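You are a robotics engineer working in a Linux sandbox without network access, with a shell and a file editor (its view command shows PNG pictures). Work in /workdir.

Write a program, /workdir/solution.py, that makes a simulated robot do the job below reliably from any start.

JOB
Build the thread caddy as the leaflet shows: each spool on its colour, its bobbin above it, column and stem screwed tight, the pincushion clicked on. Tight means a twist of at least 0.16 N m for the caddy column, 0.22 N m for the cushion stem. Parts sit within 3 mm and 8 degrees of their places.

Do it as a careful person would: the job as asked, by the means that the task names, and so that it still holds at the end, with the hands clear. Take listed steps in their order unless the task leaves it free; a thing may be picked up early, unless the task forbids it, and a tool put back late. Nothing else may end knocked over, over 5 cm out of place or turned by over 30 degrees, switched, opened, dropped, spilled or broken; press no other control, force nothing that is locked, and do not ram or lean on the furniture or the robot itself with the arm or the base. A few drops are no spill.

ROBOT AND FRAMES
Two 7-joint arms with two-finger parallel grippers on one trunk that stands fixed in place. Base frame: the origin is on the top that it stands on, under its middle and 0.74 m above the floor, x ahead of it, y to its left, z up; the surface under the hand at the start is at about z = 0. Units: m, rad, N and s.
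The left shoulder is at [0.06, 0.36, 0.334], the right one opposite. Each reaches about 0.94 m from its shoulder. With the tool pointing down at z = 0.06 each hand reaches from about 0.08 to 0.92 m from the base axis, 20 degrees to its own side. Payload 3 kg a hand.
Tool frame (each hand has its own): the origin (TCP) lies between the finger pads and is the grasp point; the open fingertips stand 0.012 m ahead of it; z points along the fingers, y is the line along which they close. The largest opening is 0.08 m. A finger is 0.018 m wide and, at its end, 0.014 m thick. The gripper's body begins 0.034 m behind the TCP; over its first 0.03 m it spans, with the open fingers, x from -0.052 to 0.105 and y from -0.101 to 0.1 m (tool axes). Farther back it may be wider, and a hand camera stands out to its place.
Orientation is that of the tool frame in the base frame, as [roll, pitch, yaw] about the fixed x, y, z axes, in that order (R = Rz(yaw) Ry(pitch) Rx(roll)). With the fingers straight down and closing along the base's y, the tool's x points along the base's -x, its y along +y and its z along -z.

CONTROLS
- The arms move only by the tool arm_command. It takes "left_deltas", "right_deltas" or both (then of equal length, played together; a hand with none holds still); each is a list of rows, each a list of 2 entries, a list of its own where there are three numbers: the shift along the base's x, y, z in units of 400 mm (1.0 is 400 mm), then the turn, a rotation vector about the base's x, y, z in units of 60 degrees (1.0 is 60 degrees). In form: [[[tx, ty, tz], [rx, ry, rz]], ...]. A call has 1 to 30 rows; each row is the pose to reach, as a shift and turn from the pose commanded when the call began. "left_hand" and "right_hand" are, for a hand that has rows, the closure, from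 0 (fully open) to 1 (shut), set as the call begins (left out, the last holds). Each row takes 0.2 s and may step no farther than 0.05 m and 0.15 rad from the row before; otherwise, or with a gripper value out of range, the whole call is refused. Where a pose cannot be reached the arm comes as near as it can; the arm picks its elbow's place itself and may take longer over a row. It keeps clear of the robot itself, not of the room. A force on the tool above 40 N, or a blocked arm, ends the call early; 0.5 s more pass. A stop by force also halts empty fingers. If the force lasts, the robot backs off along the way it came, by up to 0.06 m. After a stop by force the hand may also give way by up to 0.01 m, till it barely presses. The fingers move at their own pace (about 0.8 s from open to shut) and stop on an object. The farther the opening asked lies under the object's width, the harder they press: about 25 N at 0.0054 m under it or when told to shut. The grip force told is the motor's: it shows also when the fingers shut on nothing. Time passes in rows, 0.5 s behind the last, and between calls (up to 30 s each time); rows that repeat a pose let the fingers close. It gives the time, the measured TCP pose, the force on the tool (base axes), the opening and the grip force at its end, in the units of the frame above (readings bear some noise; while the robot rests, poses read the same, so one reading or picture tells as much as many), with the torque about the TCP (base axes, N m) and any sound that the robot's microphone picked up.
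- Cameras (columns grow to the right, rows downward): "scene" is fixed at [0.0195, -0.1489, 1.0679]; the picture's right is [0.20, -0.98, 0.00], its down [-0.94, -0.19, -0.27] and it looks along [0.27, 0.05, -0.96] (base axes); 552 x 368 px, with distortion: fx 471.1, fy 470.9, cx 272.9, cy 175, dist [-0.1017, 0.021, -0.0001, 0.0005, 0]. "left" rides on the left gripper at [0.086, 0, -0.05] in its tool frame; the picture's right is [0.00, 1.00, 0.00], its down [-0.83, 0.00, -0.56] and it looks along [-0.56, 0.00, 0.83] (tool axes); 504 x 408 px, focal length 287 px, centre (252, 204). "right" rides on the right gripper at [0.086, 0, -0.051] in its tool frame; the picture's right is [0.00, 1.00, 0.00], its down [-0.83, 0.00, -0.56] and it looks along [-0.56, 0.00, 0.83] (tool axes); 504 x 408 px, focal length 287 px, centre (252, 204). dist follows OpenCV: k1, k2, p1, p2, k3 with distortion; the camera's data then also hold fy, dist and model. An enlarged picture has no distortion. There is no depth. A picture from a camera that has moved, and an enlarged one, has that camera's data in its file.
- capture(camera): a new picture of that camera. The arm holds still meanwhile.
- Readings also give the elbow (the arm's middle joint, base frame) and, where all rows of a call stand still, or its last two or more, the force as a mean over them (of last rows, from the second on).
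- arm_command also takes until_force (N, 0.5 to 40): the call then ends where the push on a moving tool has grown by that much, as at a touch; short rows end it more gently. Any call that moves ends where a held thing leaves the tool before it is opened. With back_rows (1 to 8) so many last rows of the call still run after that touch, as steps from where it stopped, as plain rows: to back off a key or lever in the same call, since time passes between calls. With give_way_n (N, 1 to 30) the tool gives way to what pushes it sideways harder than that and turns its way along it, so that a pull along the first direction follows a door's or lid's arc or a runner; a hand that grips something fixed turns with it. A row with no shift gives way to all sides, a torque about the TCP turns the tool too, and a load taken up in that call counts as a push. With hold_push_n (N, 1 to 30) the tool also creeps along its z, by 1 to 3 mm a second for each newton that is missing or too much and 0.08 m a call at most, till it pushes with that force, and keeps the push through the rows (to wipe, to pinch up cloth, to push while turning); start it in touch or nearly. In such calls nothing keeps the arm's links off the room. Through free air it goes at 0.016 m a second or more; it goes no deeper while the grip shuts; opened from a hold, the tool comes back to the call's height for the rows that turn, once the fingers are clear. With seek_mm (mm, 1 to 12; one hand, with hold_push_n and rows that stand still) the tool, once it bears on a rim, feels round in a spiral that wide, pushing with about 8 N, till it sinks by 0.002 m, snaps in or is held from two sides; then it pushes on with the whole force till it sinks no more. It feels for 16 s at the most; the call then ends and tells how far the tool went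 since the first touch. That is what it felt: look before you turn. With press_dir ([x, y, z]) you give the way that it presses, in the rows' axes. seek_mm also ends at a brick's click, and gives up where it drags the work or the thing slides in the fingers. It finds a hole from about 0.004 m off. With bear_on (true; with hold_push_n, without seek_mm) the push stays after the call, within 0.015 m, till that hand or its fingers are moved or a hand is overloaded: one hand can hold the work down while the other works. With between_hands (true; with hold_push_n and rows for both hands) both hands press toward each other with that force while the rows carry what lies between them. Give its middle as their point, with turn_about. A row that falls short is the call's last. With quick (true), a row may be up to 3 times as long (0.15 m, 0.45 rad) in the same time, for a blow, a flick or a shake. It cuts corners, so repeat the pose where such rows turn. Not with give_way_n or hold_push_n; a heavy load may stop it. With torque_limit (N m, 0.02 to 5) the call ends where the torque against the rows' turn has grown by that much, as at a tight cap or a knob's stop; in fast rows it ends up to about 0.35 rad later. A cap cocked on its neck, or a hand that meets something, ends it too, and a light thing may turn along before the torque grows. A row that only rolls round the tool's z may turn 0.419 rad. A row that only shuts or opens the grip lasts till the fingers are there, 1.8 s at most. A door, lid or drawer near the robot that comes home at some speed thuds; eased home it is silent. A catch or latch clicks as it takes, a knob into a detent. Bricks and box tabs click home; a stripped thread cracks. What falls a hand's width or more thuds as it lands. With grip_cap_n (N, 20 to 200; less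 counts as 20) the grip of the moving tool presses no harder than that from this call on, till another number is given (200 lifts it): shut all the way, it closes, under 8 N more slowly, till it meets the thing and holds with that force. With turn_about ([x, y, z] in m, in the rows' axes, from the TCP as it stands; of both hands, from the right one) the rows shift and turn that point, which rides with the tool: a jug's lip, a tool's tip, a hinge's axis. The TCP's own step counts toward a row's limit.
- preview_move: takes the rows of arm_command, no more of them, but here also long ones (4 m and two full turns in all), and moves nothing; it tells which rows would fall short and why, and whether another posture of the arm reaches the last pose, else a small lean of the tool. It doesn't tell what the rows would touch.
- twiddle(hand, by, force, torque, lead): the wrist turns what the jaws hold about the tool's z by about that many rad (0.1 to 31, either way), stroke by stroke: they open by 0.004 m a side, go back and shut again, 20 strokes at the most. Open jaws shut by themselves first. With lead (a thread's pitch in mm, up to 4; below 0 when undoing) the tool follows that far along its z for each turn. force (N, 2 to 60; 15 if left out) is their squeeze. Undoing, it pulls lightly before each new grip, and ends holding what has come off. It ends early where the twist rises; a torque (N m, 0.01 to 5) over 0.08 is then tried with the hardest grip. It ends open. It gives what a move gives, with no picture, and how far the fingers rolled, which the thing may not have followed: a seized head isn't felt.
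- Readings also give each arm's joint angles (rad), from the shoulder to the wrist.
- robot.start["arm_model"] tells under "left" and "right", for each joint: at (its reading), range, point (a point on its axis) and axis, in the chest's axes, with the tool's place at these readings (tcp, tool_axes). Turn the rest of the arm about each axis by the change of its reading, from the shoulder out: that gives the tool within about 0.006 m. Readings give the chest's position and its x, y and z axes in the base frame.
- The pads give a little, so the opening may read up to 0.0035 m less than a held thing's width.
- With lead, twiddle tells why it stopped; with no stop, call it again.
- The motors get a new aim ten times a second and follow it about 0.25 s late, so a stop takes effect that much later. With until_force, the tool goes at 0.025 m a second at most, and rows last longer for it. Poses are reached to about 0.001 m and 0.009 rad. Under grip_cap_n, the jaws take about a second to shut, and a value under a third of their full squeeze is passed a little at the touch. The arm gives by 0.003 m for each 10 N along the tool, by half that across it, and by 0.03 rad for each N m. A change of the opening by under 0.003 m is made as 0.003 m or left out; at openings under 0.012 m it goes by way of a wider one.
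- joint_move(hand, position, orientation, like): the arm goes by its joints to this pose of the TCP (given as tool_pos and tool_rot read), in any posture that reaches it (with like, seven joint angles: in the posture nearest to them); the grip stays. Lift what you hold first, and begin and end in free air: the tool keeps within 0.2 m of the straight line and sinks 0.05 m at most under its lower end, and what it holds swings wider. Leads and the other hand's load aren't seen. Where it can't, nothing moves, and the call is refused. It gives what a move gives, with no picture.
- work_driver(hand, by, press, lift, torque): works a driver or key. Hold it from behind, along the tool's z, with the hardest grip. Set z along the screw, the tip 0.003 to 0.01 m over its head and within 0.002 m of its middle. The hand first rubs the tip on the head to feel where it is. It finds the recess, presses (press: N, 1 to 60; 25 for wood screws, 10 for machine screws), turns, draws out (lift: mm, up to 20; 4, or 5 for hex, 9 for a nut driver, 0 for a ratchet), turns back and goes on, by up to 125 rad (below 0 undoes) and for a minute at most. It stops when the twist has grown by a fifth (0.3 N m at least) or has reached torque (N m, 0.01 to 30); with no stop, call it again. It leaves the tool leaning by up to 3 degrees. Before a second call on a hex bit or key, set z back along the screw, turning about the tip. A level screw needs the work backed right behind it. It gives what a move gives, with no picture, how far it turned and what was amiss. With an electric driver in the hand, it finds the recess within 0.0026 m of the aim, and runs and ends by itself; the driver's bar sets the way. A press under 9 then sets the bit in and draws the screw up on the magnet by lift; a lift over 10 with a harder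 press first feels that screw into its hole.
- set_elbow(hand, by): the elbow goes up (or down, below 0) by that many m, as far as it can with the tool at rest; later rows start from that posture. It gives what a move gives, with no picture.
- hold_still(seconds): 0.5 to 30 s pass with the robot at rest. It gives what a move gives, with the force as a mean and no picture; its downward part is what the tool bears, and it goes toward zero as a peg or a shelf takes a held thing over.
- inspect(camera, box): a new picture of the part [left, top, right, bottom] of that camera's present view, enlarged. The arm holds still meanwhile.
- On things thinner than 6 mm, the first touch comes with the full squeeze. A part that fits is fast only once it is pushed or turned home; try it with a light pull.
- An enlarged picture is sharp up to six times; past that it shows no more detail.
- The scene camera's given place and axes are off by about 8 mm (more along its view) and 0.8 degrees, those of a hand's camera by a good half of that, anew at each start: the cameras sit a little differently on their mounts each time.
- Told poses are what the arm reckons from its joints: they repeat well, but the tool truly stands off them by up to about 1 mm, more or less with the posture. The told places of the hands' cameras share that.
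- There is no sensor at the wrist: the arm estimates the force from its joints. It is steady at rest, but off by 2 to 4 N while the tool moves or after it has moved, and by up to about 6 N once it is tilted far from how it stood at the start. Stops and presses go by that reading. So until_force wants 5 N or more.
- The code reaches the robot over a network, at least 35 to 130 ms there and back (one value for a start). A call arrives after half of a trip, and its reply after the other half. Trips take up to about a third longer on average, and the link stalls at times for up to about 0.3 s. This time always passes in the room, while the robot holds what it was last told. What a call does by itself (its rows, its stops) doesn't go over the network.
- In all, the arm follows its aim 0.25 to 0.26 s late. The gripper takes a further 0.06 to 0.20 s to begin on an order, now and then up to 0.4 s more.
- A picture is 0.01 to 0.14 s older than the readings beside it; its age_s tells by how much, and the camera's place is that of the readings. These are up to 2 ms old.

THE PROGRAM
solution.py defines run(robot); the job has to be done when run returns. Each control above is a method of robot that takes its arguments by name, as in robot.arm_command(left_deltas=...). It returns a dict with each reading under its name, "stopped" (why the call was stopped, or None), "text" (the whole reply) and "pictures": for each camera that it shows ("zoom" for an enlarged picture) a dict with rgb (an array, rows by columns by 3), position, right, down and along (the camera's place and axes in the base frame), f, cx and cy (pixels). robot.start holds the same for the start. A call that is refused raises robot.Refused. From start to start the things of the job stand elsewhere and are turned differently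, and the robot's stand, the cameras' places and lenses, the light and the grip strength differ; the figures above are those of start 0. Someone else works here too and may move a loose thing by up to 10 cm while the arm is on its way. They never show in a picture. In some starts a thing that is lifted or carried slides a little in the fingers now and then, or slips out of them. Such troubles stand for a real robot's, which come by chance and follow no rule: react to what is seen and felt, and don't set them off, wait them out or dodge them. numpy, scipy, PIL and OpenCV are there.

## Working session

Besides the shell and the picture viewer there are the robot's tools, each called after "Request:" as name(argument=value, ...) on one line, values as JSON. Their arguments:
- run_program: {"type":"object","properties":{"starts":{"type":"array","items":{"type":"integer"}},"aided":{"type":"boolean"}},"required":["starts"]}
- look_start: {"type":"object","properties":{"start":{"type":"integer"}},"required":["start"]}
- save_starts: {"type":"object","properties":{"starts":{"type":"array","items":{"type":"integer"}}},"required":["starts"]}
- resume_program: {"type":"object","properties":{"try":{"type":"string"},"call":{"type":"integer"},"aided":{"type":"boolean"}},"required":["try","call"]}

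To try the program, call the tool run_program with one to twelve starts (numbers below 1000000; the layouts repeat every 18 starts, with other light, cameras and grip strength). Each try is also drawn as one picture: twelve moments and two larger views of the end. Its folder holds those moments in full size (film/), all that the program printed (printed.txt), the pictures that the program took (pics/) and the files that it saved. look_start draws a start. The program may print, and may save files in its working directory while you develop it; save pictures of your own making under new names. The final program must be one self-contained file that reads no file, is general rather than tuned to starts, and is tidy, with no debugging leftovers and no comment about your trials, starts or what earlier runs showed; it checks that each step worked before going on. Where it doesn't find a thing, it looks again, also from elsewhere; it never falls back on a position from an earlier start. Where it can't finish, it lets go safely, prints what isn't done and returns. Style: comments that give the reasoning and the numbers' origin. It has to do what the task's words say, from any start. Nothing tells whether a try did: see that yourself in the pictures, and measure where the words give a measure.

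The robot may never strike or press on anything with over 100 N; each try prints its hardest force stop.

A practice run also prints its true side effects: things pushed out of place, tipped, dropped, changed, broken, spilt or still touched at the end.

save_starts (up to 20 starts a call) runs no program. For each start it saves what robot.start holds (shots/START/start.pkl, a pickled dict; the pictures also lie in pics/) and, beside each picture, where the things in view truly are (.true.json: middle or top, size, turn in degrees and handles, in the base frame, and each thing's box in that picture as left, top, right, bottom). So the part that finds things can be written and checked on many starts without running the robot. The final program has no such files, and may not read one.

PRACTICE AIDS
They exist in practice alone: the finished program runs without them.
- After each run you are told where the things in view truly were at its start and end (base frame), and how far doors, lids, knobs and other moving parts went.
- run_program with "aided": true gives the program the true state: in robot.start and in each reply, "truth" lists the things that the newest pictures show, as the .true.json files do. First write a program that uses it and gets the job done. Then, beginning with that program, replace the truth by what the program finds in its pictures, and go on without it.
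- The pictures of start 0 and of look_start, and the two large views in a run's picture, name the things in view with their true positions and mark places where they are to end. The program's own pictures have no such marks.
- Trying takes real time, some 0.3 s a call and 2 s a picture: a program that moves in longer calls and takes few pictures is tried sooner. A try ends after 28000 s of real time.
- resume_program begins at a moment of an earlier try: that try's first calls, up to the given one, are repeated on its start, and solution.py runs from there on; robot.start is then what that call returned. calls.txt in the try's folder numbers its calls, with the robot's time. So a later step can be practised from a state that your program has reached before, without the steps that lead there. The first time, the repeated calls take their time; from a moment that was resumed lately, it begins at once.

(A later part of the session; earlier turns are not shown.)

View /workdir/tmp/a.png

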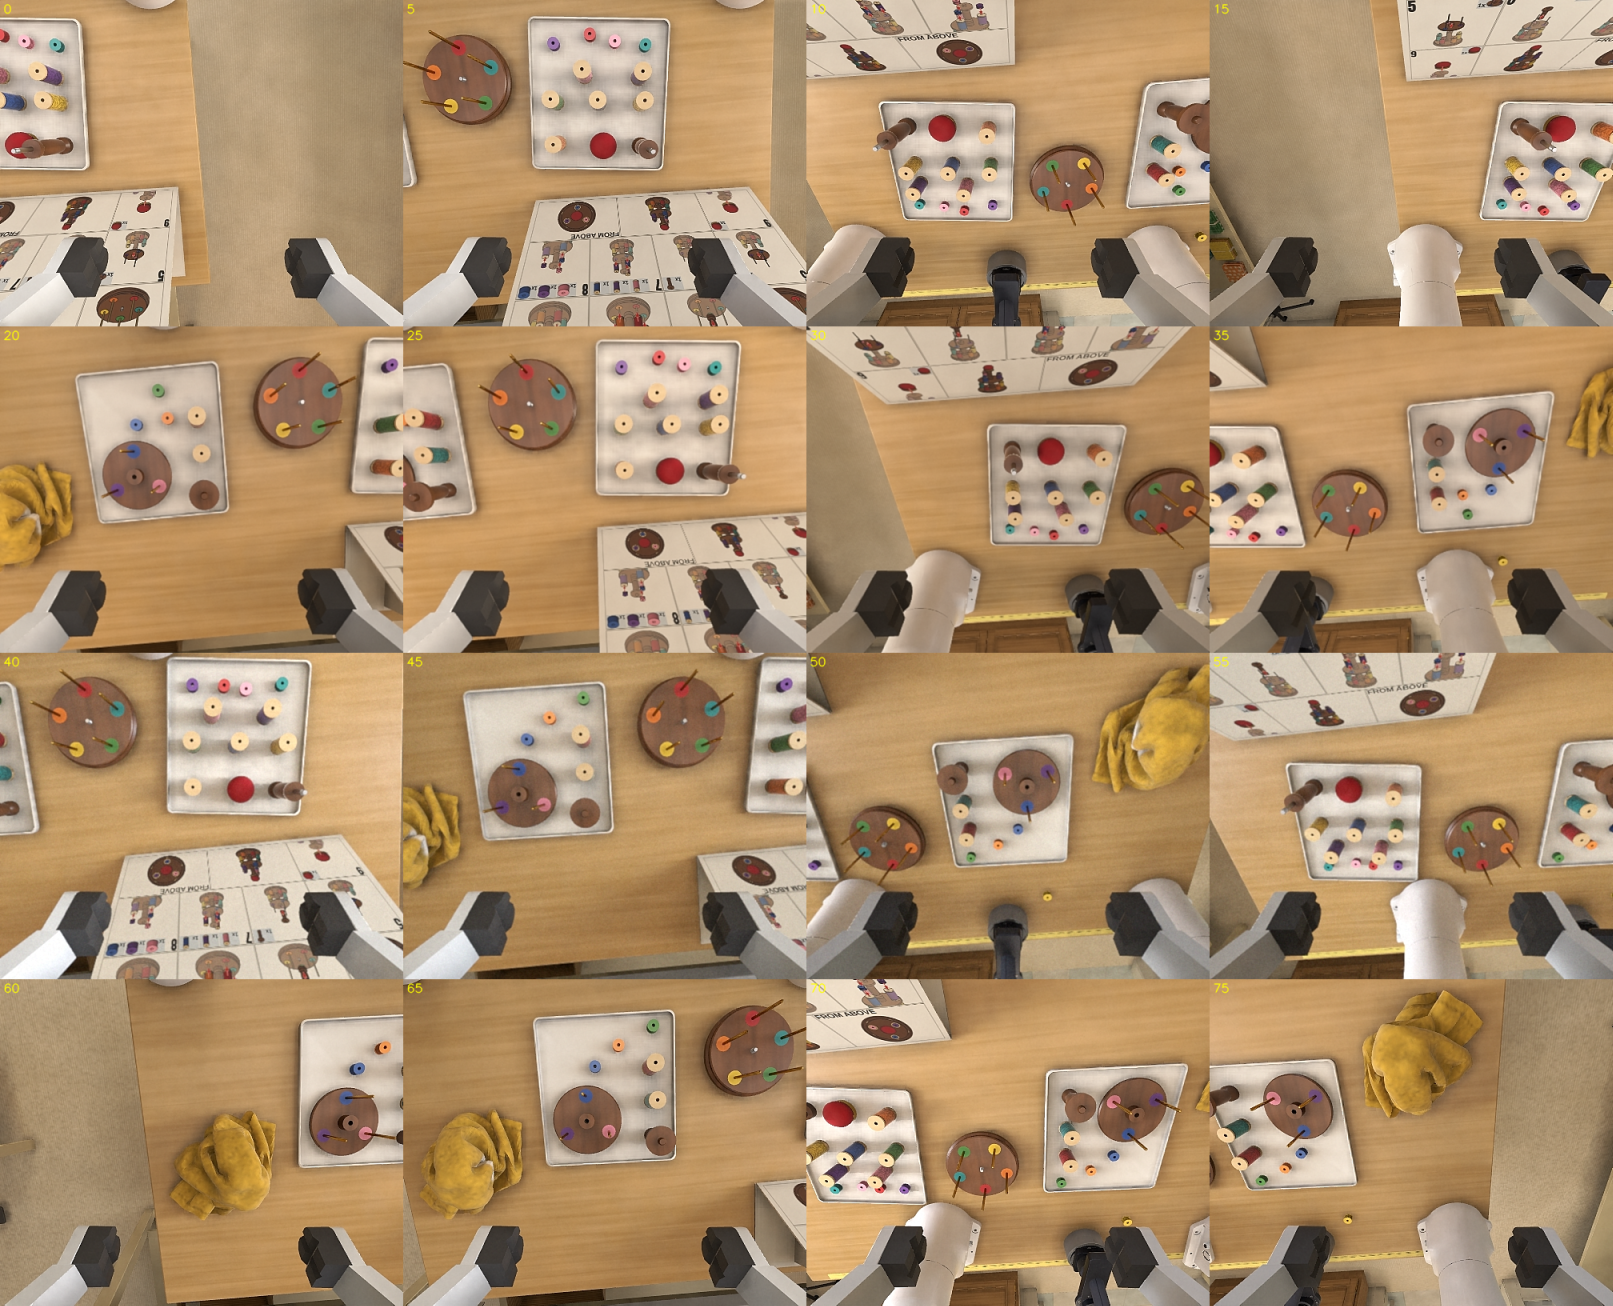

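Request:
run_program(starts=[1,2,4,6,8,10,11,14,16,17], aided=true)

```text
start 1: the program ran to its end; ended at 39 s after 52 calls; force stops 0; side effects: none; picture: runs/010_start1/film.png
truly, at the start (base frame, m): caddy tier middle [0.386, -0.203, 0.043], turned -94.0 degrees; silk spool middle [0.305, -0.076, 0.029], turned -94.0 degrees; silk bobbin middle [0.341, 0.274, 0.01], turned -30.0 degrees; silk spool middle [0.458, 0.278, 0.029], turned -94.0 degrees; silk bobbin middle [0.26, -0.099, 0.01], turned 75.0 degrees; silk spool middle [0.394, 0.437, 0.029], turned -94.0 degrees; silk bobbin middle [0.184, -0.278, 0.006], turned 37.0 degrees; silk spool middle [0.383, 0.281, 0.029], turned -94.0 degrees; silk bobbin middle [0.296, -0.155, 0.01], turned -38.0 degrees; silk spool middle [0.365, -0.079, 0.029], turned -94.0 degrees; silk bobbin middle [0.295, 0.448, 0.01], turned -94.0 degrees; silk spool middle [0.388, 0.359, 0.029], turned -94.0 degrees; silk bobbin middle [0.236, -0.16, 0.01], turned 12.0 degrees; silk spool middle [0.34, 0.413, 0.029], turned -94.0 degrees; silk bobbin middle [0.261, 0.355, 0.01], turned 132.0 degrees; silk spool middle [0.333, 0.318, 0.029], turned -94.0 degrees
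truly, at the end (base frame, m): caddy tier middle [0.386, -0.203, 0.043], turned -94.0 degrees; silk spool middle [0.305, -0.076, 0.029], turned -94.0 degrees; silk bobbin middle [0.341, 0.274, 0.01], turned -30.0 degrees; silk spool middle [0.458, 0.278, 0.029], turned -94.0 degrees; silk spool middle [0.394, 0.437, 0.029], turned -94.0 degrees; silk bobbin middle [0.184, -0.278, 0.006], turned 37.0 degrees; silk spool middle [0.383, 0.281, 0.029], turned -94.0 degrees; silk bobbin middle [0.296, -0.155, 0.01], turned -38.0 degrees; silk spool middle [0.365, -0.079, 0.029], turned -94.0 degrees; silk bobbin middle [0.295, 0.448, 0.01], turned -94.0 degrees; silk spool middle [0.388, 0.359, 0.029], turned -94.0 degrees; silk spool middle [0.34, 0.413, 0.029], turned -94.0 degrees; silk bobbin middle [0.261, 0.355, 0.01], turned 132.0 degrees; silk spool middle [0.333, 0.318, 0.029], turned -94.0 degrees; silk bobbin middle [0.286, 0.395, 0.01], turned -94.0 degrees; caddy column middle [0.472, 0.433, 0.065], turned -94.0 degrees

start 2: the program ran to its end; ended at 41 s after 52 calls; force stops 0; side effects: none; picture: runs/010_start2/film.png
truly, at the start (base frame, m): caddy tier middle [0.446, -0.255, 0.043], turned -79.0 degrees; silk spool middle [0.346, -0.155, 0.029], turned 44.0 degrees; silk bobbin middle [0.262, 0.251, 0.01], turned -89.0 degrees; silk spool middle [0.438, 0.204, 0.029], turned -89.0 degrees; silk bobbin middle [0.337, -0.225, 0.01], turned 94.0 degrees; silk spool middle [0.36, 0.356, 0.029], turned -89.0 degrees; silk bobbin middle [0.181, -0.345, 0.006], turned 160.0 degrees; silk spool middle [0.363, 0.2, 0.029], turned -89.0 degrees; silk bobbin middle [0.281, -0.162, 0.01], turned -79.0 degrees; silk spool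 middle [0.394, -0.141, 0.029], turned -79.0 degrees; silk bobbin middle [0.249, 0.361, 0.01], turned -122.0 degrees; silk spool middle [0.362, 0.278, 0.029], turned -89.0 degrees; silk bobbin middle [0.323, -0.272, 0.01], turned -166.0 degrees; silk spool middle [0.309, 0.327, 0.029], turned -89.0 degrees; silk bobbin middle [0.263, 0.212, 0.01], turned 120.0 degrees; silk spool middle [0.31, 0.232, 0.029], turned -89.0 degrees
truly, at the end (base frame, m): caddy tier middle [0.446, -0.255, 0.043], turned -79.0 degrees; silk spool middle [0.346, -0.155, 0.029], turned 44.0 degrees; silk bobbin middle [0.262, 0.251, 0.01], turned -89.0 degrees; silk spool middle [0.438, 0.204, 0.029], turned -89.0 degrees; silk bobbin middle [0.337, -0.225, 0.01], turned 94.0 degrees; silk spool middle [0.36, 0.356, 0.029], turned -89.0 degrees; silk bobbin middle [0.181, -0.345, 0.006], turned 160.0 degrees; silk spool middle [0.363, 0.2, 0.029], turned -89.0 degrees; silk bobbin middle [0.281, -0.162, 0.01], turned -79.0 degrees; silk spool middle [0.394, -0.141, 0.029], turned -79.0 degrees; silk bobbin middle [0.249, 0.361, 0.01], turned -122.0 degrees; silk spool middle [0.362, 0.278, 0.029], turned -89.0 degrees; silk bobbin middle [0.323, -0.272, 0.01], turned -166.0 degrees; silk spool middle [0.309, 0.327, 0.029], turned -89.0 degrees; silk bobbin middle [0.263, 0.212, 0.01], turned 120.0 degrees; silk spool middle [0.31, 0.232, 0.029], turned -89.0 degrees

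start 4: the program ran to its end; ended at 41 s after 52 calls; force stops 0; side effects: none; picture: runs/010_start4/film.png
truly, at the start (base frame, m): caddy tier middle [0.385, -0.035, 0.043], turned -84.0 degrees; silk spool middle [0.282, 0.074, 0.029], turned -84.0 degrees; silk spool middle [0.37, 0.441, 0.029], turned -88.0 degrees; silk bobbin middle [0.281, 0.024, 0.01], turned 1.0 degrees; silk spool middle [0.291, 0.592, 0.029], turned -88.0 degrees; silk bobbin middle [0.04, -0.13, 0.006], turned -48.0 degrees; silk spool middle [0.296, 0.436, 0.029], turned -88.0 degrees; silk bobbin middle [0.24, 0.007, 0.01], turned 5.0 degrees; silk spool middle [0.341, 0.083, 0.029], turned -84.0 degrees; silk spool middle [0.293, 0.514, 0.029], turned -88.0 degrees; silk bobbin middle [0.239, -0.041, 0.01], turned -84.0 degrees; silk spool middle [0.24, 0.562, 0.029], turned -88.0 degrees; silk bobbin middle [0.242, 0.413, 0.01], turned 52.0 degrees; silk spool middle [0.243, 0.467, 0.029], turned -88.0 degrees; caddy column middle [0.369, 0.596, 0.065], turned -88.0 degrees; cushion stem middle [0.406, 0.088, 0.047], turned -84.0 degrees
truly, at the end (base frame, m): caddy tier middle [0.385, -0.035, 0.043], turned -84.0 degrees; silk spool middle [0.282, 0.074, 0.029], turned -84.0 degrees; silk bobbin middle [0.194, 0.485, 0.01], turned -88.0 degrees; silk spool middle [0.37, 0.441, 0.029], turned -88.0 degrees; silk bobbin middle [0.281, 0.024, 0.01], turned 1.0 degrees; silk spool middle [0.291, 0.592, 0.029], turned -88.0 degrees; silk bobbin middle [0.04, -0.13, 0.006], turned -48.0 degrees; silk spool middle [0.296, 0.436, 0.029], turned -88.0 degrees; silk bobbin middle [0.24, 0.007, 0.01], turned 5.0 degrees; silk spool middle [0.341,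 0.083, 0.029], turned -84.0 degrees; silk bobbin middle [0.191, 0.592, 0.01], turned -88.0 degrees; silk spool middle [0.293, 0.514, 0.029], turned -88.0 degrees; silk bobbin middle [0.239, -0.041, 0.01], turned -84.0 degrees; silk spool middle [0.24, 0.562, 0.029], turned -88.0 degrees; silk bobbin middle [0.242, 0.413, 0.01], turned 52.0 degrees; silk spool middle [0.243, 0.467, 0.029], turned -88.0 degrees

start 6: the program ran to its end; ended at 40 s after 52 calls; force stops 0; side effects: none; picture: runs/010_start6/film.png
truly, at the start (base frame, m): caddy tier middle [0.347, -0.171, 0.043], turned -91.0 degrees; silk spool middle [0.242, -0.066, 0.029], turned -180.0 degrees; silk bobbin middle [0.213, 0.345, 0.01], turned 68.0 degrees; silk spool middle [0.388, 0.314, 0.029], turned -91.0 degrees; silk bobbin middle [0.221, -0.112, 0.01], turned 102.0 degrees; silk spool middle [0.314, 0.468, 0.029], turned -91.0 degrees; silk spool middle [0.312, 0.312, 0.029], turned -91.0 degrees; silk bobbin middle [0.224, -0.158, 0.01], turned 129.0 degrees; silk spool middle [0.318, -0.048, 0.029], turned -91.0 degrees; silk bobbin middle [0.214, 0.473, 0.01], turned -91.0 degrees; silk spool middle [0.313, 0.39, 0.029], turned -91.0 degrees; silk bobbin middle [0.176, -0.155, 0.01], turned 11.0 degrees; silk spool middle [0.265, 0.394, 0.029], turned 136.0 degrees; silk bobbin middle [0.233, 0.292, 0.01], turned 115.0 degrees; silk spool middle [0.261, 0.345, 0.029], turned -91.0 degrees; silk bobbin middle [0.213, 0.405, 0.01], turned 37.0 degrees
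truly, at the end (base frame, m): caddy tier middle [0.347, -0.171, 0.043], turned -91.0 degrees; silk spool middle [0.242, -0.066, 0.029], turned -180.0 degrees; silk bobbin middle [0.213, 0.345, 0.01], turned 68.0 degrees; silk spool middle [0.388, 0.314, 0.029], turned -91.0 degrees; silk bobbin middle [0.221, -0.112, 0.01], turned 102.0 degrees; silk spool middle [0.314, 0.468, 0.029], turned -91.0 degrees; silk bobbin middle [0.17, -0.283, 0.006], turned 122.0 degrees; silk spool middle [0.312, 0.312, 0.029], turned -91.0 degrees; silk spool middle [0.318, -0.048, 0.029], turned -91.0 degrees; silk bobbin middle [0.214, 0.473, 0.01], turned -91.0 degrees; silk spool middle [0.313, 0.39, 0.029], turned -91.0 degrees; silk bobbin middle [0.176, -0.155, 0.01], turned 11.0 degrees; silk spool middle [0.265, 0.394, 0.029], turned 136.0 degrees; silk bobbin middle [0.233, 0.292, 0.01], turned 115.0 degrees; silk spool middle [0.261, 0.345, 0.029], turned -91.0 degrees; silk bobbin middle [0.213, 0.405, 0.01], turned 37.0 degrees

start 8: the program ran to its end; ended at 38 s after 52 calls; force stops 0; side effects: none; picture: runs/010_start8/film.png
truly, at the start (base frame, m): caddy tier middle [0.362, -0.19, 0.043], turned -85.0 degrees; silk spool middle [0.261, -0.079, 0.029], turned -85.0 degrees; silk bobbin middle [0.279, 0.256, 0.01], turned -130.0 degrees; silk spool middle [0.413, 0.271, 0.029], turned -92.0 degrees; silk bobbin middle [0.263, -0.16, 0.01], turned 44.0 degrees; silk spool middle [0.343, 0.426, 0.029], turned -92.0 degrees; silk spool middle [0.338, 0.27, 0.029], turned -92.0 degrees; silk bobbin middle [0.206, -0.082, 0.01], turned -85.0 degrees; silk spool middle [0.32, -0.071, 0.029], turned -85.0 degrees; silk bobbin middle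 [0.243, 0.433, 0.01], turned -92.0 degrees; silk spool middle [0.34, 0.348, 0.029], turned -92.0 degrees; silk bobbin middle [0.246, -0.121, 0.01], turned -179.0 degrees; silk spool middle [0.29, 0.399, 0.029], turned -92.0 degrees; silk bobbin middle [0.233, 0.311, 0.01], turned -121.0 degrees; silk spool middle [0.285, 0.328, 0.029], turned 54.0 degrees; silk bobbin middle [0.236, 0.379, 0.01], turned -92.0 degrees
truly, at the end (base frame, m): caddy tier middle [0.362, -0.19, 0.043], turned -85.0 degrees; silk spool middle [0.261, -0.079, 0.029], turned -85.0 degrees; silk bobbin middle [0.279, 0.256, 0.01], turned -130.0 degrees; silk spool middle [0.413, 0.271, 0.029], turned -92.0 degrees; silk bobbin middle [0.263, -0.16, 0.01], turned 44.0 degrees; silk spool middle [0.343, 0.426, 0.029], turned -92.0 degrees; silk bobbin middle [0.202, -0.269, 0.01], turned 13.0 degrees; silk spool middle [0.338, 0.27, 0.029], turned -92.0 degrees; silk spool middle [0.32, -0.071, 0.029], turned -85.0 degrees; silk bobbin middle [0.243, 0.433, 0.01], turned -92.0 degrees; silk spool middle [0.34, 0.348, 0.029], turned -92.0 degrees; silk spool middle [0.29, 0.399, 0.029], turned -92.0 degrees; silk bobbin middle [0.233, 0.311, 0.01], turned -121.0 degrees; silk spool middle [0.285, 0.328, 0.029], turned 54.0 degrees; silk bobbin middle [0.236, 0.379, 0.01], turned -92.0 degrees; caddy column middle [0.421, 0.426, 0.065], turned -92.0 degrees

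start 10: the program ran to its end; ended at 38 s after 52 calls; force stops 0; side effects: none; picture: runs/010_start10/film.png
truly, at the start (base frame, m): caddy tier middle [0.366, -0.09, 0.043], turned -93.0 degrees; silk spool middle [0.256, 0.037, 0.029], turned -74.0 degrees; silk bobbin middle [0.223, 0.462, 0.01], turned 134.0 degrees; silk spool middle [0.425, 0.392, 0.029], turned -93.0 degrees; silk bobbin middle [0.239, -0.011, 0.01], turned -165.0 degrees; silk spool middle [0.357, 0.549, 0.029], turned -93.0 degrees; silk spool middle [0.35, 0.393, 0.029], turned -93.0 degrees; silk spool middle [0.342, 0.033, 0.029], turned -93.0 degrees; silk bobbin middle [0.287, 0.561, 0.01], turned -47.0 degrees; silk spool middle [0.353, 0.471, 0.029], turned -93.0 degrees; silk bobbin middle [0.222, -0.073, 0.01], turned -93.0 degrees; silk spool middle [0.301, 0.484, 0.029], turned 88.0 degrees; silk bobbin middle [0.296, 0.387, 0.01], turned -48.0 degrees; silk spool middle [0.299, 0.428, 0.029], turned -93.0 degrees; silk bobbin middle [0.25, 0.504, 0.01], turned -93.0 degrees; caddy column middle [0.435, 0.547, 0.065], turned -93.0 degrees
truly, at the end (base frame, m): caddy tier middle [0.366, -0.09, 0.043], turned -93.0 degrees; silk spool middle [0.256, 0.037, 0.029], turned -74.0 degrees; silk bobbin middle [0.223, 0.462, 0.01], turned 134.0 degrees; silk spool middle [0.425, 0.392, 0.029], turned -93.0 degrees; silk bobbin middle [0.239, -0.011, 0.01], turned -165.0 degrees; silk spool middle [0.357, 0.549, 0.029], turned -93.0 degrees; silk spool middle [0.35, 0.393, 0.029], turned -93.0 degrees; silk spool middle [0.342, 0.033, 0.029], turned -93.0 degrees; silk bobbin middle [0.287, 0.561, 0.01], turned -47.0 degrees; silk spool middle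 [0.353, 0.471, 0.029], turned -93.0 degrees; silk bobbin middle [0.222, -0.073, 0.01], turned -93.0 degrees; silk spool middle [0.301, 0.484, 0.029], turned 88.0 degrees; silk bobbin middle [0.296, 0.387, 0.01], turned -48.0 degrees; silk spool middle [0.299, 0.428, 0.029], turned -93.0 degrees; silk bobbin middle [0.25, 0.504, 0.01], turned -93.0 degrees; caddy column middle [0.435, 0.547, 0.065], turned -93.0 degrees

start 11: the program ran to its end; ended at 41 s after 52 calls; force stops 0; side effects: none; picture: runs/010_start11/film.png
truly, at the start (base frame, m): caddy tier middle [0.391, -0.142, 0.043], turned -84.0 degrees; silk spool middle [0.297, -0.13, 0.029], turned -87.0 degrees; silk bobbin middle [0.198, 0.371, 0.01], turned 51.0 degrees; silk spool middle [0.401, 0.332, 0.029], turned -88.0 degrees; silk bobbin middle [0.234, -0.123, 0.01], turned 133.0 degrees; silk spool middle [0.321, 0.482, 0.029], turned -88.0 degrees; silk spool middle [0.326, 0.326, 0.029], turned -88.0 degrees; silk bobbin middle [0.21, -0.028, 0.01], turned 155.0 degrees; silk spool middle [0.348, -0.024, 0.029], turned -84.0 degrees; silk bobbin middle [0.247, 0.495, 0.01], turned 47.0 degrees; silk spool middle [0.323, 0.404, 0.029], turned -88.0 degrees; silk bobbin middle [0.3, -0.057, 0.01], turned 145.0 degrees; silk spool middle [0.27, 0.453, 0.029], turned -88.0 degrees; silk bobbin middle [0.226, 0.321, 0.01], turned -88.0 degrees; silk spool middle [0.273, 0.358, 0.029], turned -88.0 degrees; silk bobbin middle [0.261, 0.411, 0.01], turned -58.0 degrees
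truly, at the end (base frame, m): caddy tier middle [0.391, -0.142, 0.043], turned -84.0 degrees; silk spool middle [0.297, -0.13, 0.029], turned -87.0 degrees; silk bobbin middle [0.198, 0.371, 0.01], turned 51.0 degrees; silk spool middle [0.401, 0.332, 0.029], turned -88.0 degrees; silk spool middle [0.321, 0.482, 0.029], turned -88.0 degrees; silk spool middle [0.326, 0.326, 0.029], turned -88.0 degrees; silk bobbin middle [0.21, -0.028, 0.01], turned 155.0 degrees; silk spool middle [0.348, -0.024, 0.029], turned -84.0 degrees; silk bobbin middle [0.247, 0.495, 0.01], turned 47.0 degrees; silk spool middle [0.323, 0.404, 0.029], turned -88.0 degrees; silk bobbin middle [0.3, -0.057, 0.01], turned 145.0 degrees; silk spool middle [0.27, 0.453, 0.029], turned -88.0 degrees; silk bobbin middle [0.226, 0.321, 0.01], turned -88.0 degrees; silk spool middle [0.273, 0.358, 0.029], turned -88.0 degrees; silk bobbin middle [0.261, 0.411, 0.01], turned -58.0 degrees; caddy column middle [0.399, 0.487, 0.065], turned -88.0 degrees

start 14: the program ran to its end; ended at 38 s after 52 calls; force stops 0; side effects: none; picture: runs/010_start14/film.png
truly, at the start (base frame, m): caddy tier middle [0.402, -0.239, 0.043], turned -93.0 degrees; silk spool middle [0.288, -0.131, 0.029], turned 157.0 degrees; silk bobbin middle [0.265, 0.305, 0.01], turned -28.0 degrees; silk spool middle [0.466, 0.244, 0.029], turned -94.0 degrees; silk spool middle [0.402, 0.402, 0.029], turned -94.0 degrees; silk spool middle [0.391, 0.246, 0.029], turned -94.0 degrees; silk spool middle [0.378, -0.116, 0.029], turned -93.0 degrees; silk bobbin middle [0.341, 0.325, 0.01], turned 114.0 degrees; silk spool middle [0.396, 0.324, 0.029], turned -94.0 degrees; silk spool middle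 [0.283, 0.409, 0.029], turned -131.0 degrees; silk bobbin middle [0.291, 0.251, 0.01], turned -94.0 degrees; silk spool middle [0.342, 0.282, 0.029], turned -94.0 degrees; silk bobbin middle [0.294, 0.359, 0.01], turned -94.0 degrees; caddy column middle [0.48, 0.398, 0.065], turned -94.0 degrees; cushion stem middle [0.443, -0.121, 0.047], turned -93.0 degrees; pincushion middle [0.475, 0.328, 0.021], turned -94.0 degrees
truly, at the end (base frame, m): caddy tier middle [0.402, -0.239, 0.043], turned -93.0 degrees; silk bobbin middle [0.265, 0.305, 0.01], turned -28.0 degrees; silk spool middle [0.466, 0.244, 0.029], turned -94.0 degrees; silk spool middle [0.402, 0.402, 0.029], turned -94.0 degrees; silk spool middle [0.391, 0.246, 0.029], turned -94.0 degrees; silk spool middle [0.378, -0.116, 0.029], turned -93.0 degrees; silk bobbin middle [0.341, 0.325, 0.01], turned 114.0 degrees; silk spool middle [0.396, 0.324, 0.029], turned -94.0 degrees; silk spool middle [0.283, 0.409, 0.029], turned -131.0 degrees; silk bobbin middle [0.291, 0.251, 0.01], turned -94.0 degrees; silk spool middle [0.342, 0.282, 0.029], turned -94.0 degrees; silk bobbin middle [0.294, 0.359, 0.01], turned -94.0 degrees; caddy column middle [0.48, 0.398, 0.065], turned -94.0 degrees; cushion stem middle [0.443, -0.121, 0.047], turned -93.0 degrees; pincushion middle [0.475, 0.328, 0.021], turned -94.0 degrees

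start 16: the program ran to its end; ended at 40 s after 52 calls; force stops 0; side effects: none; picture: runs/010_start16/film.png
truly, at the start (base frame, m): caddy tier middle [0.403, -0.107, 0.043], turned -93.0 degrees; silk spool middle [0.33, 0.012, 0.029], turned 177.0 degrees; silk bobbin middle [0.271, 0.429, 0.01], turned -97.0 degrees; silk spool middle [0.462, 0.375, 0.029], turned -93.0 degrees; silk bobbin middle [0.269, 0.021, 0.01], turned -51.0 degrees; silk spool middle [0.394, 0.532, 0.029], turned -93.0 degrees; silk spool middle [0.386, 0.376, 0.029], turned -93.0 degrees; silk bobbin middle [0.307, -0.037, 0.01], turned 114.0 degrees; silk spool middle [0.379, 0.016, 0.029], turned -93.0 degrees; silk bobbin middle [0.27, 0.536, 0.01], turned 107.0 degrees; silk spool middle [0.39, 0.454, 0.029], turned -93.0 degrees; silk bobbin middle [0.302, -0.093, 0.01], turned 50.0 degrees; silk spool middle [0.341, 0.459, 0.029], turned 14.0 degrees; silk bobbin middle [0.27, 0.391, 0.01], turned 36.0 degrees; silk spool middle [0.339, 0.388, 0.029], turned -94.0 degrees; silk bobbin middle [0.287, 0.487, 0.01], turned -93.0 degrees
truly, at the end (base frame, m): caddy tier middle [0.403, -0.107, 0.043], turned -93.0 degrees; silk spool middle [0.33, 0.012, 0.029], turned 177.0 degrees; silk bobbin middle [0.271, 0.429, 0.01], turned -97.0 degrees; silk spool middle [0.462, 0.375, 0.029], turned -93.0 degrees; silk bobbin middle [0.269, 0.021, 0.01], turned -51.0 degrees; silk spool middle [0.394, 0.532, 0.029], turned -93.0 degrees; silk bobbin middle [0.074, -0.158, 0.006], turned -147.0 degrees; silk spool middle [0.386, 0.376, 0.029], turned -93.0 degrees; silk spool middle [0.379, 0.016, 0.029], turned -93.0 degrees; silk bobbin middle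 [0.27, 0.536, 0.01], turned 107.0 degrees; silk spool middle [0.39, 0.454, 0.029], turned -93.0 degrees; silk spool middle [0.341, 0.459, 0.029], turned 14.0 degrees; silk bobbin middle [0.27, 0.391, 0.01], turned 36.0 degrees; silk spool middle [0.339, 0.388, 0.029], turned -94.0 degrees; silk bobbin middle [0.287, 0.487, 0.01], turned -93.0 degrees; caddy column middle [0.472, 0.53, 0.065], turned -93.0 degrees

start 17: the program ran to its end; ended at 41 s after 52 calls; force stops 0; side effects: none; picture: runs/010_start17/film.png
truly, at the start (base frame, m): caddy tier middle [0.447, -0.271, 0.043], turned -83.0 degrees; silk spool middle [0.344, -0.163, 0.029], turned -83.0 degrees; silk bobbin middle [0.267, 0.255, 0.01], turned 99.0 degrees; silk spool middle [0.426, 0.214, 0.029], turned -85.0 degrees; silk bobbin middle [0.296, -0.224, 0.01], turned -83.0 degrees; silk spool middle [0.339, 0.36, 0.029], turned -85.0 degrees; silk bobbin middle [0.294, -0.403, 0.006], turned -127.0 degrees; silk spool middle [0.351, 0.205, 0.029], turned -85.0 degrees; silk bobbin middle [0.342, -0.223, 0.01], turned -37.0 degrees; silk spool middle [0.403, -0.154, 0.029], turned -83.0 degrees; silk bobbin middle [0.239, 0.356, 0.01], turned -85.0 degrees; silk spool middle [0.345, 0.282, 0.029], turned -85.0 degrees; silk bobbin middle [0.302, -0.279, 0.01], turned -83.0 degrees; silk spool middle [0.294, 0.306, 0.029], turned 57.0 degrees; silk bobbin middle [0.242, 0.185, 0.01], turned 6.0 degrees; silk spool middle [0.305, 0.195, 0.029], turned 121.0 degrees
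truly, at the end (base frame, m): caddy tier middle [0.447, -0.271, 0.043], turned -83.0 degrees; silk spool middle [0.344, -0.163, 0.029], turned -83.0 degrees; silk bobbin middle [0.267, 0.255, 0.01], turned 99.0 degrees; silk spool middle [0.426, 0.214, 0.029], turned -85.0 degrees; silk bobbin middle [0.296, -0.224, 0.01], turned -83.0 degrees; silk spool middle [0.339, 0.36, 0.029], turned -85.0 degrees; silk bobbin middle [0.294, -0.403, 0.006], turned -127.0 degrees; silk spool middle [0.351, 0.205, 0.029], turned -85.0 degrees; silk bobbin middle [0.342, -0.223, 0.01], turned -37.0 degrees; silk spool middle [0.403, -0.154, 0.029], turned -83.0 degrees; silk bobbin middle [0.239, 0.356, 0.01], turned -85.0 degrees; silk spool middle [0.345, 0.282, 0.029], turned -85.0 degrees; silk bobbin middle [0.302, -0.279, 0.01], turned -83.0 degrees; silk spool middle [0.294, 0.306, 0.029], turned 57.0 degrees; silk bobbin middle [0.242, 0.185, 0.01], turned 6.0 degrees; silk spool middle [0.305, 0.195, 0.029], turned 121.0 degrees
```

```bash
cd /workdir; ls; wc -l src/* dev/*; cat src/00_head.py src/10_shapes.py
```

```text
dev
pics
runs
shots
solution.py
src
start0
tmp
  122 src/00_head.py
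  111 src/10_shapes.py
  167 src/20_view.py
  132 src/40_chain.py
    9 dev/e1.py
   19 dev/e2.py
   16 dev/e3.py
   29 dev/e4.py
   22 dev/e5.py
   26 dev/e6.py
   62 dev/k0.py
   31 dev/meas.py
   36 dev/meas2.py
   22 dev/meas3.py
    2 dev/mk.sh
   15 dev/t.py
   14 dev/t1.py
   18 dev/v.py
   98 dev/xlib.py
  951 total
"""Builds the thread caddy in the leaflet's order: column, five spools, their
bobbins, tier, stem, three spools, their bobbins, pincushion.

All parts are turned shapes, so one tool measures them all: the edges of a
part's model are fitted to an enlarged picture of a hand camera. A held part and
the pin that it goes on are measured by the same camera from the same place, so
the errors of the camera's mount and of the arm's reckoning cancel.
"""
import itertools

import cv2
import numpy as np
from scipy.optimize import least_squares, linear_sum_assignment
from scipy.spatial.transform import Rotation

MM = 0.001
X, Y, Z = np.eye(3)
HANDS = ("left", "right")


# ---------------------------------------------------------------- geometry

def spin(axis, angle):
    """Rotation matrix about a unit axis; one for each angle if given many."""
    k = np.cross(np.eye(3), axis)
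    a = np.asarray(angle, float)[..., None, None]
    return np.eye(3) + np.sin(a) * k + (1 - np.cos(a)) * (k @ k)


def turn(vector):
    return Rotation.from_rotvec(vector).as_matrix()


def rotvec(matrix):
    return Rotation.from_matrix(matrix).as_rotvec()


def apply(matrix, vector):
    return (matrix @ np.asarray(vector)[..., None])[..., 0]


def flip(matrix):
    return np.swapaxes(matrix, -1, -2)


def dot(a, b):
    return (a * b).sum(-1)


def norm(v):
    return np.linalg.norm(v, axis=-1)


def unit(v):
    return v / np.maximum(norm(v), 1e-12)[..., None]


def wrap(angle):
    return (angle + np.pi) % (2 * np.pi) - np.pi


def bearing(v):
    return np.arctan2(v[1], v[0])


def toward(angle):
    return np.array([np.cos(angle), np.sin(angle), 0.0])


def at_height(point, z):
    return np.array([point[0], point[1], z])


def shortest_turn(a, b):
    """The least rotation that takes unit vector a to unit vector b."""
    axis = np.cross(a, b)
    if norm(axis) < 1e-9:
        axis = np.cross(a, X if abs(a[0]) < 0.9 else Y)
    return spin(unit(axis), np.arccos(np.clip(a @ b, -1, 1)))


class Pose:
    """A place p and axes R (columns); a * b is b as seen from a's parent frame."""

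    def __init__(self, p, R=None):
        self.p = np.array(p, float)
        self.R = np.eye(3) if R is None else np.array(R, float)

    def __mul__(self, other):
        return Pose(self.p + self.R @ other.p, self.R @ other.R)

    def __call__(self, points):
        return np.asarray(points) @ self.R.T + self.p

    def inverse(self):
        return Pose(-self.R.T @ self.p, self.R.T)

    def local(self, points):
        return (np.asarray(points) - self.p) @ self.R

    def shifted(self, by):
        return Pose(self.p + by, self.R)

    def nudged(self, six):
        """Shifted and turned about its own origin, in the parent's axes."""
        return Pose(self.p + six[:3], turn(six[3:]) @ self.R)

    @property
    def axis(self):
        return self.R[:, 2]

    @property
    def lean(self):
        return np.arccos(np.clip(self.R[2, 2], -1, 1))


def hand_axes(heading, pitch=0.0):
    """Fingers down, the hand camera facing the heading; a positive pitch tips
    the fingers that way too, which lowers the camera."""
    return spin(Z, heading) @ spin(Y, np.pi - pitch)


# ---------------------------------------------------------------- the parts

class Solid:
    """A turned piece. The profile is (radius, height) in mm from the bottom up;
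    rings are its sharp edges and colour borders; `at` is its axis in the part."""

    def __init__(self, profile, rings=(), at=(0, 0, 0)):
        self.r, self.h = np.array(profile, float).T * MM
        self.rings = np.array(rings, float).reshape(-1, 2) * MM
        self.at = np.array(at, float)

    def edges(self, eye, step):
        """Points and tangents of its rings and of its outline as seen from eye."""
        eye = eye - self.at
        points, tangents = [np.zeros((0, 3))], [np.zeros((0, 3))]
        for r, h in self.rings:
            a = np.linspace(0, 2 * np.pi, max(12, int(2 * np.pi * r / step)), endpoint=False)
            points.append(np.c_[r * np.cos(a), r * np.sin(a), h + 0 * a])
            tangents.append(np.c_[-np.sin(a), np.cos(a), 0 * a])
        for r0, h0, r1, h1 in zip(self.r, self.h, self.r[1:], self.h[1:]):
            if h1 - h0 < 2 * MM:
                continue
            # A cone's outline lies where its normal is square to the line of sight.
            cosine = (r0 + (r1 - r0) / (h1 - h0) * (eye[2] - h0)) / max(norm(eye[:2]), 1e-6)
            if abs(cosine) < 1:
                n = max(1, int(np.hypot(h1 - h0, r1 - r0) / step))
                for a in bearing(eye) + np.arccos(cosine) * np.array([-1, 1]):
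                    line = (r1 - r0) * toward(a) + (h1 - h0) * Z
                    points.append(r0 * toward(a) + h0 * Z + np.outer((np.arange(n) + 0.5) / n, line))
                    tangents.append(np.tile(unit(line), (n, 1)))
        return np.vstack(points) + self.at, np.vstack(tangents)

    def hides(self, points, eye, grow):
        """Which points it covers from eye. A line of sight can enter it only
        next to a profile height or where it passes closest to the axis."""
        points = points - self.at
        ray = eye - self.at - points
        rise = np.where(np.abs(ray[:, 2:]) < 1e-6, 1e-6, ray[:, 2:])
        levels = np.r_[self.h - 0.2 * MM, self.h + 0.2 * MM]
        closest = -dot(points[:, :2], ray[:, :2]) / np.maximum(dot(ray[:, :2], ray[:, :2]), 1e-12)
        t = np.clip(np.c_[(levels - points[:, 2:]) / rise, closest], 0.002, 1)
        q = points[:, None] + t[..., None] * ray[:, None]
        inside = norm(q[..., :2]) < np.interp(q[..., 2], self.h, self.r) + grow
        return np.any(inside & (q[..., 2] > self.h[0] + 0.1 * MM) & (q[..., 2] < self.h[-1] - 0.1 * MM), 1)


def peg(at):
    return Solid([(2.5, 0), (2.5, 66), (1.3, 68)], [(12.5, 0)], at)


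def peg_circle(colours, radius, z):
    """The pegs go round anticlockwise in this order, the first at the part's -x."""
    return {c: radius * toward(np.pi + 2 * np.pi * i / len(colours)) + z * Z for i, c in enumerate(colours)}


# Sizes were measured by triangulation with calibrated hand cameras. The order
# of the colours is the leaflet's, and so is blue above red.
BASE_TOP, COLUMN_TOP, TIER_TOP, HUB_TOP, CAP_TOP = 0.022, 0.088, 0.010, 0.026, 0.078
PEG_LENGTH, SPOOL_LENGTH = 0.068, 0.050
LOWER = peg_circle(("red", "orange", "yellow", "green", "teal"), 0.053, BASE_TOP)
UPPER = peg_circle(("blue", "purple", "pink"), 0.045, TIER_TOP)
COLOURS = (*LOWER, *UPPER)

SHAPES = {
    "spool": [Solid([(14.5, 0), (14.5, 3), (14, 3), (14, 47), (14.5, 47), (14.5, 50)],
                    [(3, 0), (14.5, 0), (14, 3), (14.5, 47), (14.5, 50), (3, 50)])],
    "bobbin": [Solid([(10.5, 0), (10.5, 12)], [(3, 0), (10.5, 0), (10.5, 12), (3, 12)])],
    "column": [Solid([(15.5, 0), (15.5, 9), (11.7, 16), (13.4, 30), (13.4, 52), (11.7, 74), (15.2, 80),
                      (15.2, 88), (3.9, 88), (3.9, 120), (2.6, 122)],
                     [(15.5, 0), (15.2, 80), (15.2, 88), (3.9, 88), (2.6, 122)])],
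    "stem": [Solid([(14, 0), (14, 9), (10.5, 15), (12.3, 26), (12.3, 55), (10.7, 63), (24, 72), (24, 78),
                    (6, 78), (6, 84), (4.2, 86)], [(14, 0), (24, 72), (24, 78), (6, 78), (4.2, 86)])],
    "cushion": [Solid([(23, 0), (23, 8), (22, 8), (24, 13), (24.5, 19), (22, 26), (15, 31.5), (1, 34)],
                      [(23, 0), (23, 8)])],
    "tier": [Solid([(64, 0), (64, 8), (62, 10), (14, 10), (14, 26)], [(64, 0), (64, 8), (14, 26), (4.25, 26)]),
             *map(peg, UPPER.values())],
    "base": [Solid([(78.5, 0), (78.5, 10), (75.5, 13), (75.5, 20), (74, 22), (4, 22), (4, 30), (2.8, 31)],
                   [(2.8, 31)]), *map(peg, LOWER.values())],
}


class Part:
    def __init__(self, kind, colour=None):
        self.kind, self.colour = kind, colour
        self.name = f"{colour} {kind}" if colour else kind
        self.solids = SHAPES[kind]
        self.radius, self.length = self.solids[0].r.max(), self.solids[0].h[-1]
        self.pose = None  # middle of its underside, z along its axis; None while not found
        self.fitted = False

    def hides(self, points, eye, pose, grow):
        points, eye = pose.local(points), pose.local(eye)
        return np.any([s.hides(points, eye, grow) for s in self.solids], 0)

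    def edges(self, pose, eye, step):
        """Its visible edge points and their tangents, in its own axes."""
        points, tangents = map(np.vstack, zip(*[s.edges(pose.local(eye), step) for s in self.solids]))
        seen = ~self.hides(pose(points), eye, pose, -0.15 * MM)
        return points[seen], tangents[seen]


def finger_boxes(gap):
    """The two fingers as boxes (low and high corner) in tool axes: pad, then the wider shank."""
    boxes = []
    for y0, y1, z0, z1, x in ((0, 0.015, -0.008, 0.012, 0.009), (0.008, 0.027, -0.04, -0.007, 0.011)):
        for side in (-1, 1):
            low, high = sorted((side * (gap / 2 + y0), side * (gap / 2 + y1)))
            boxes.append(((-x, low, z0), (x, high, z1)))
    return np.array(boxes)
```

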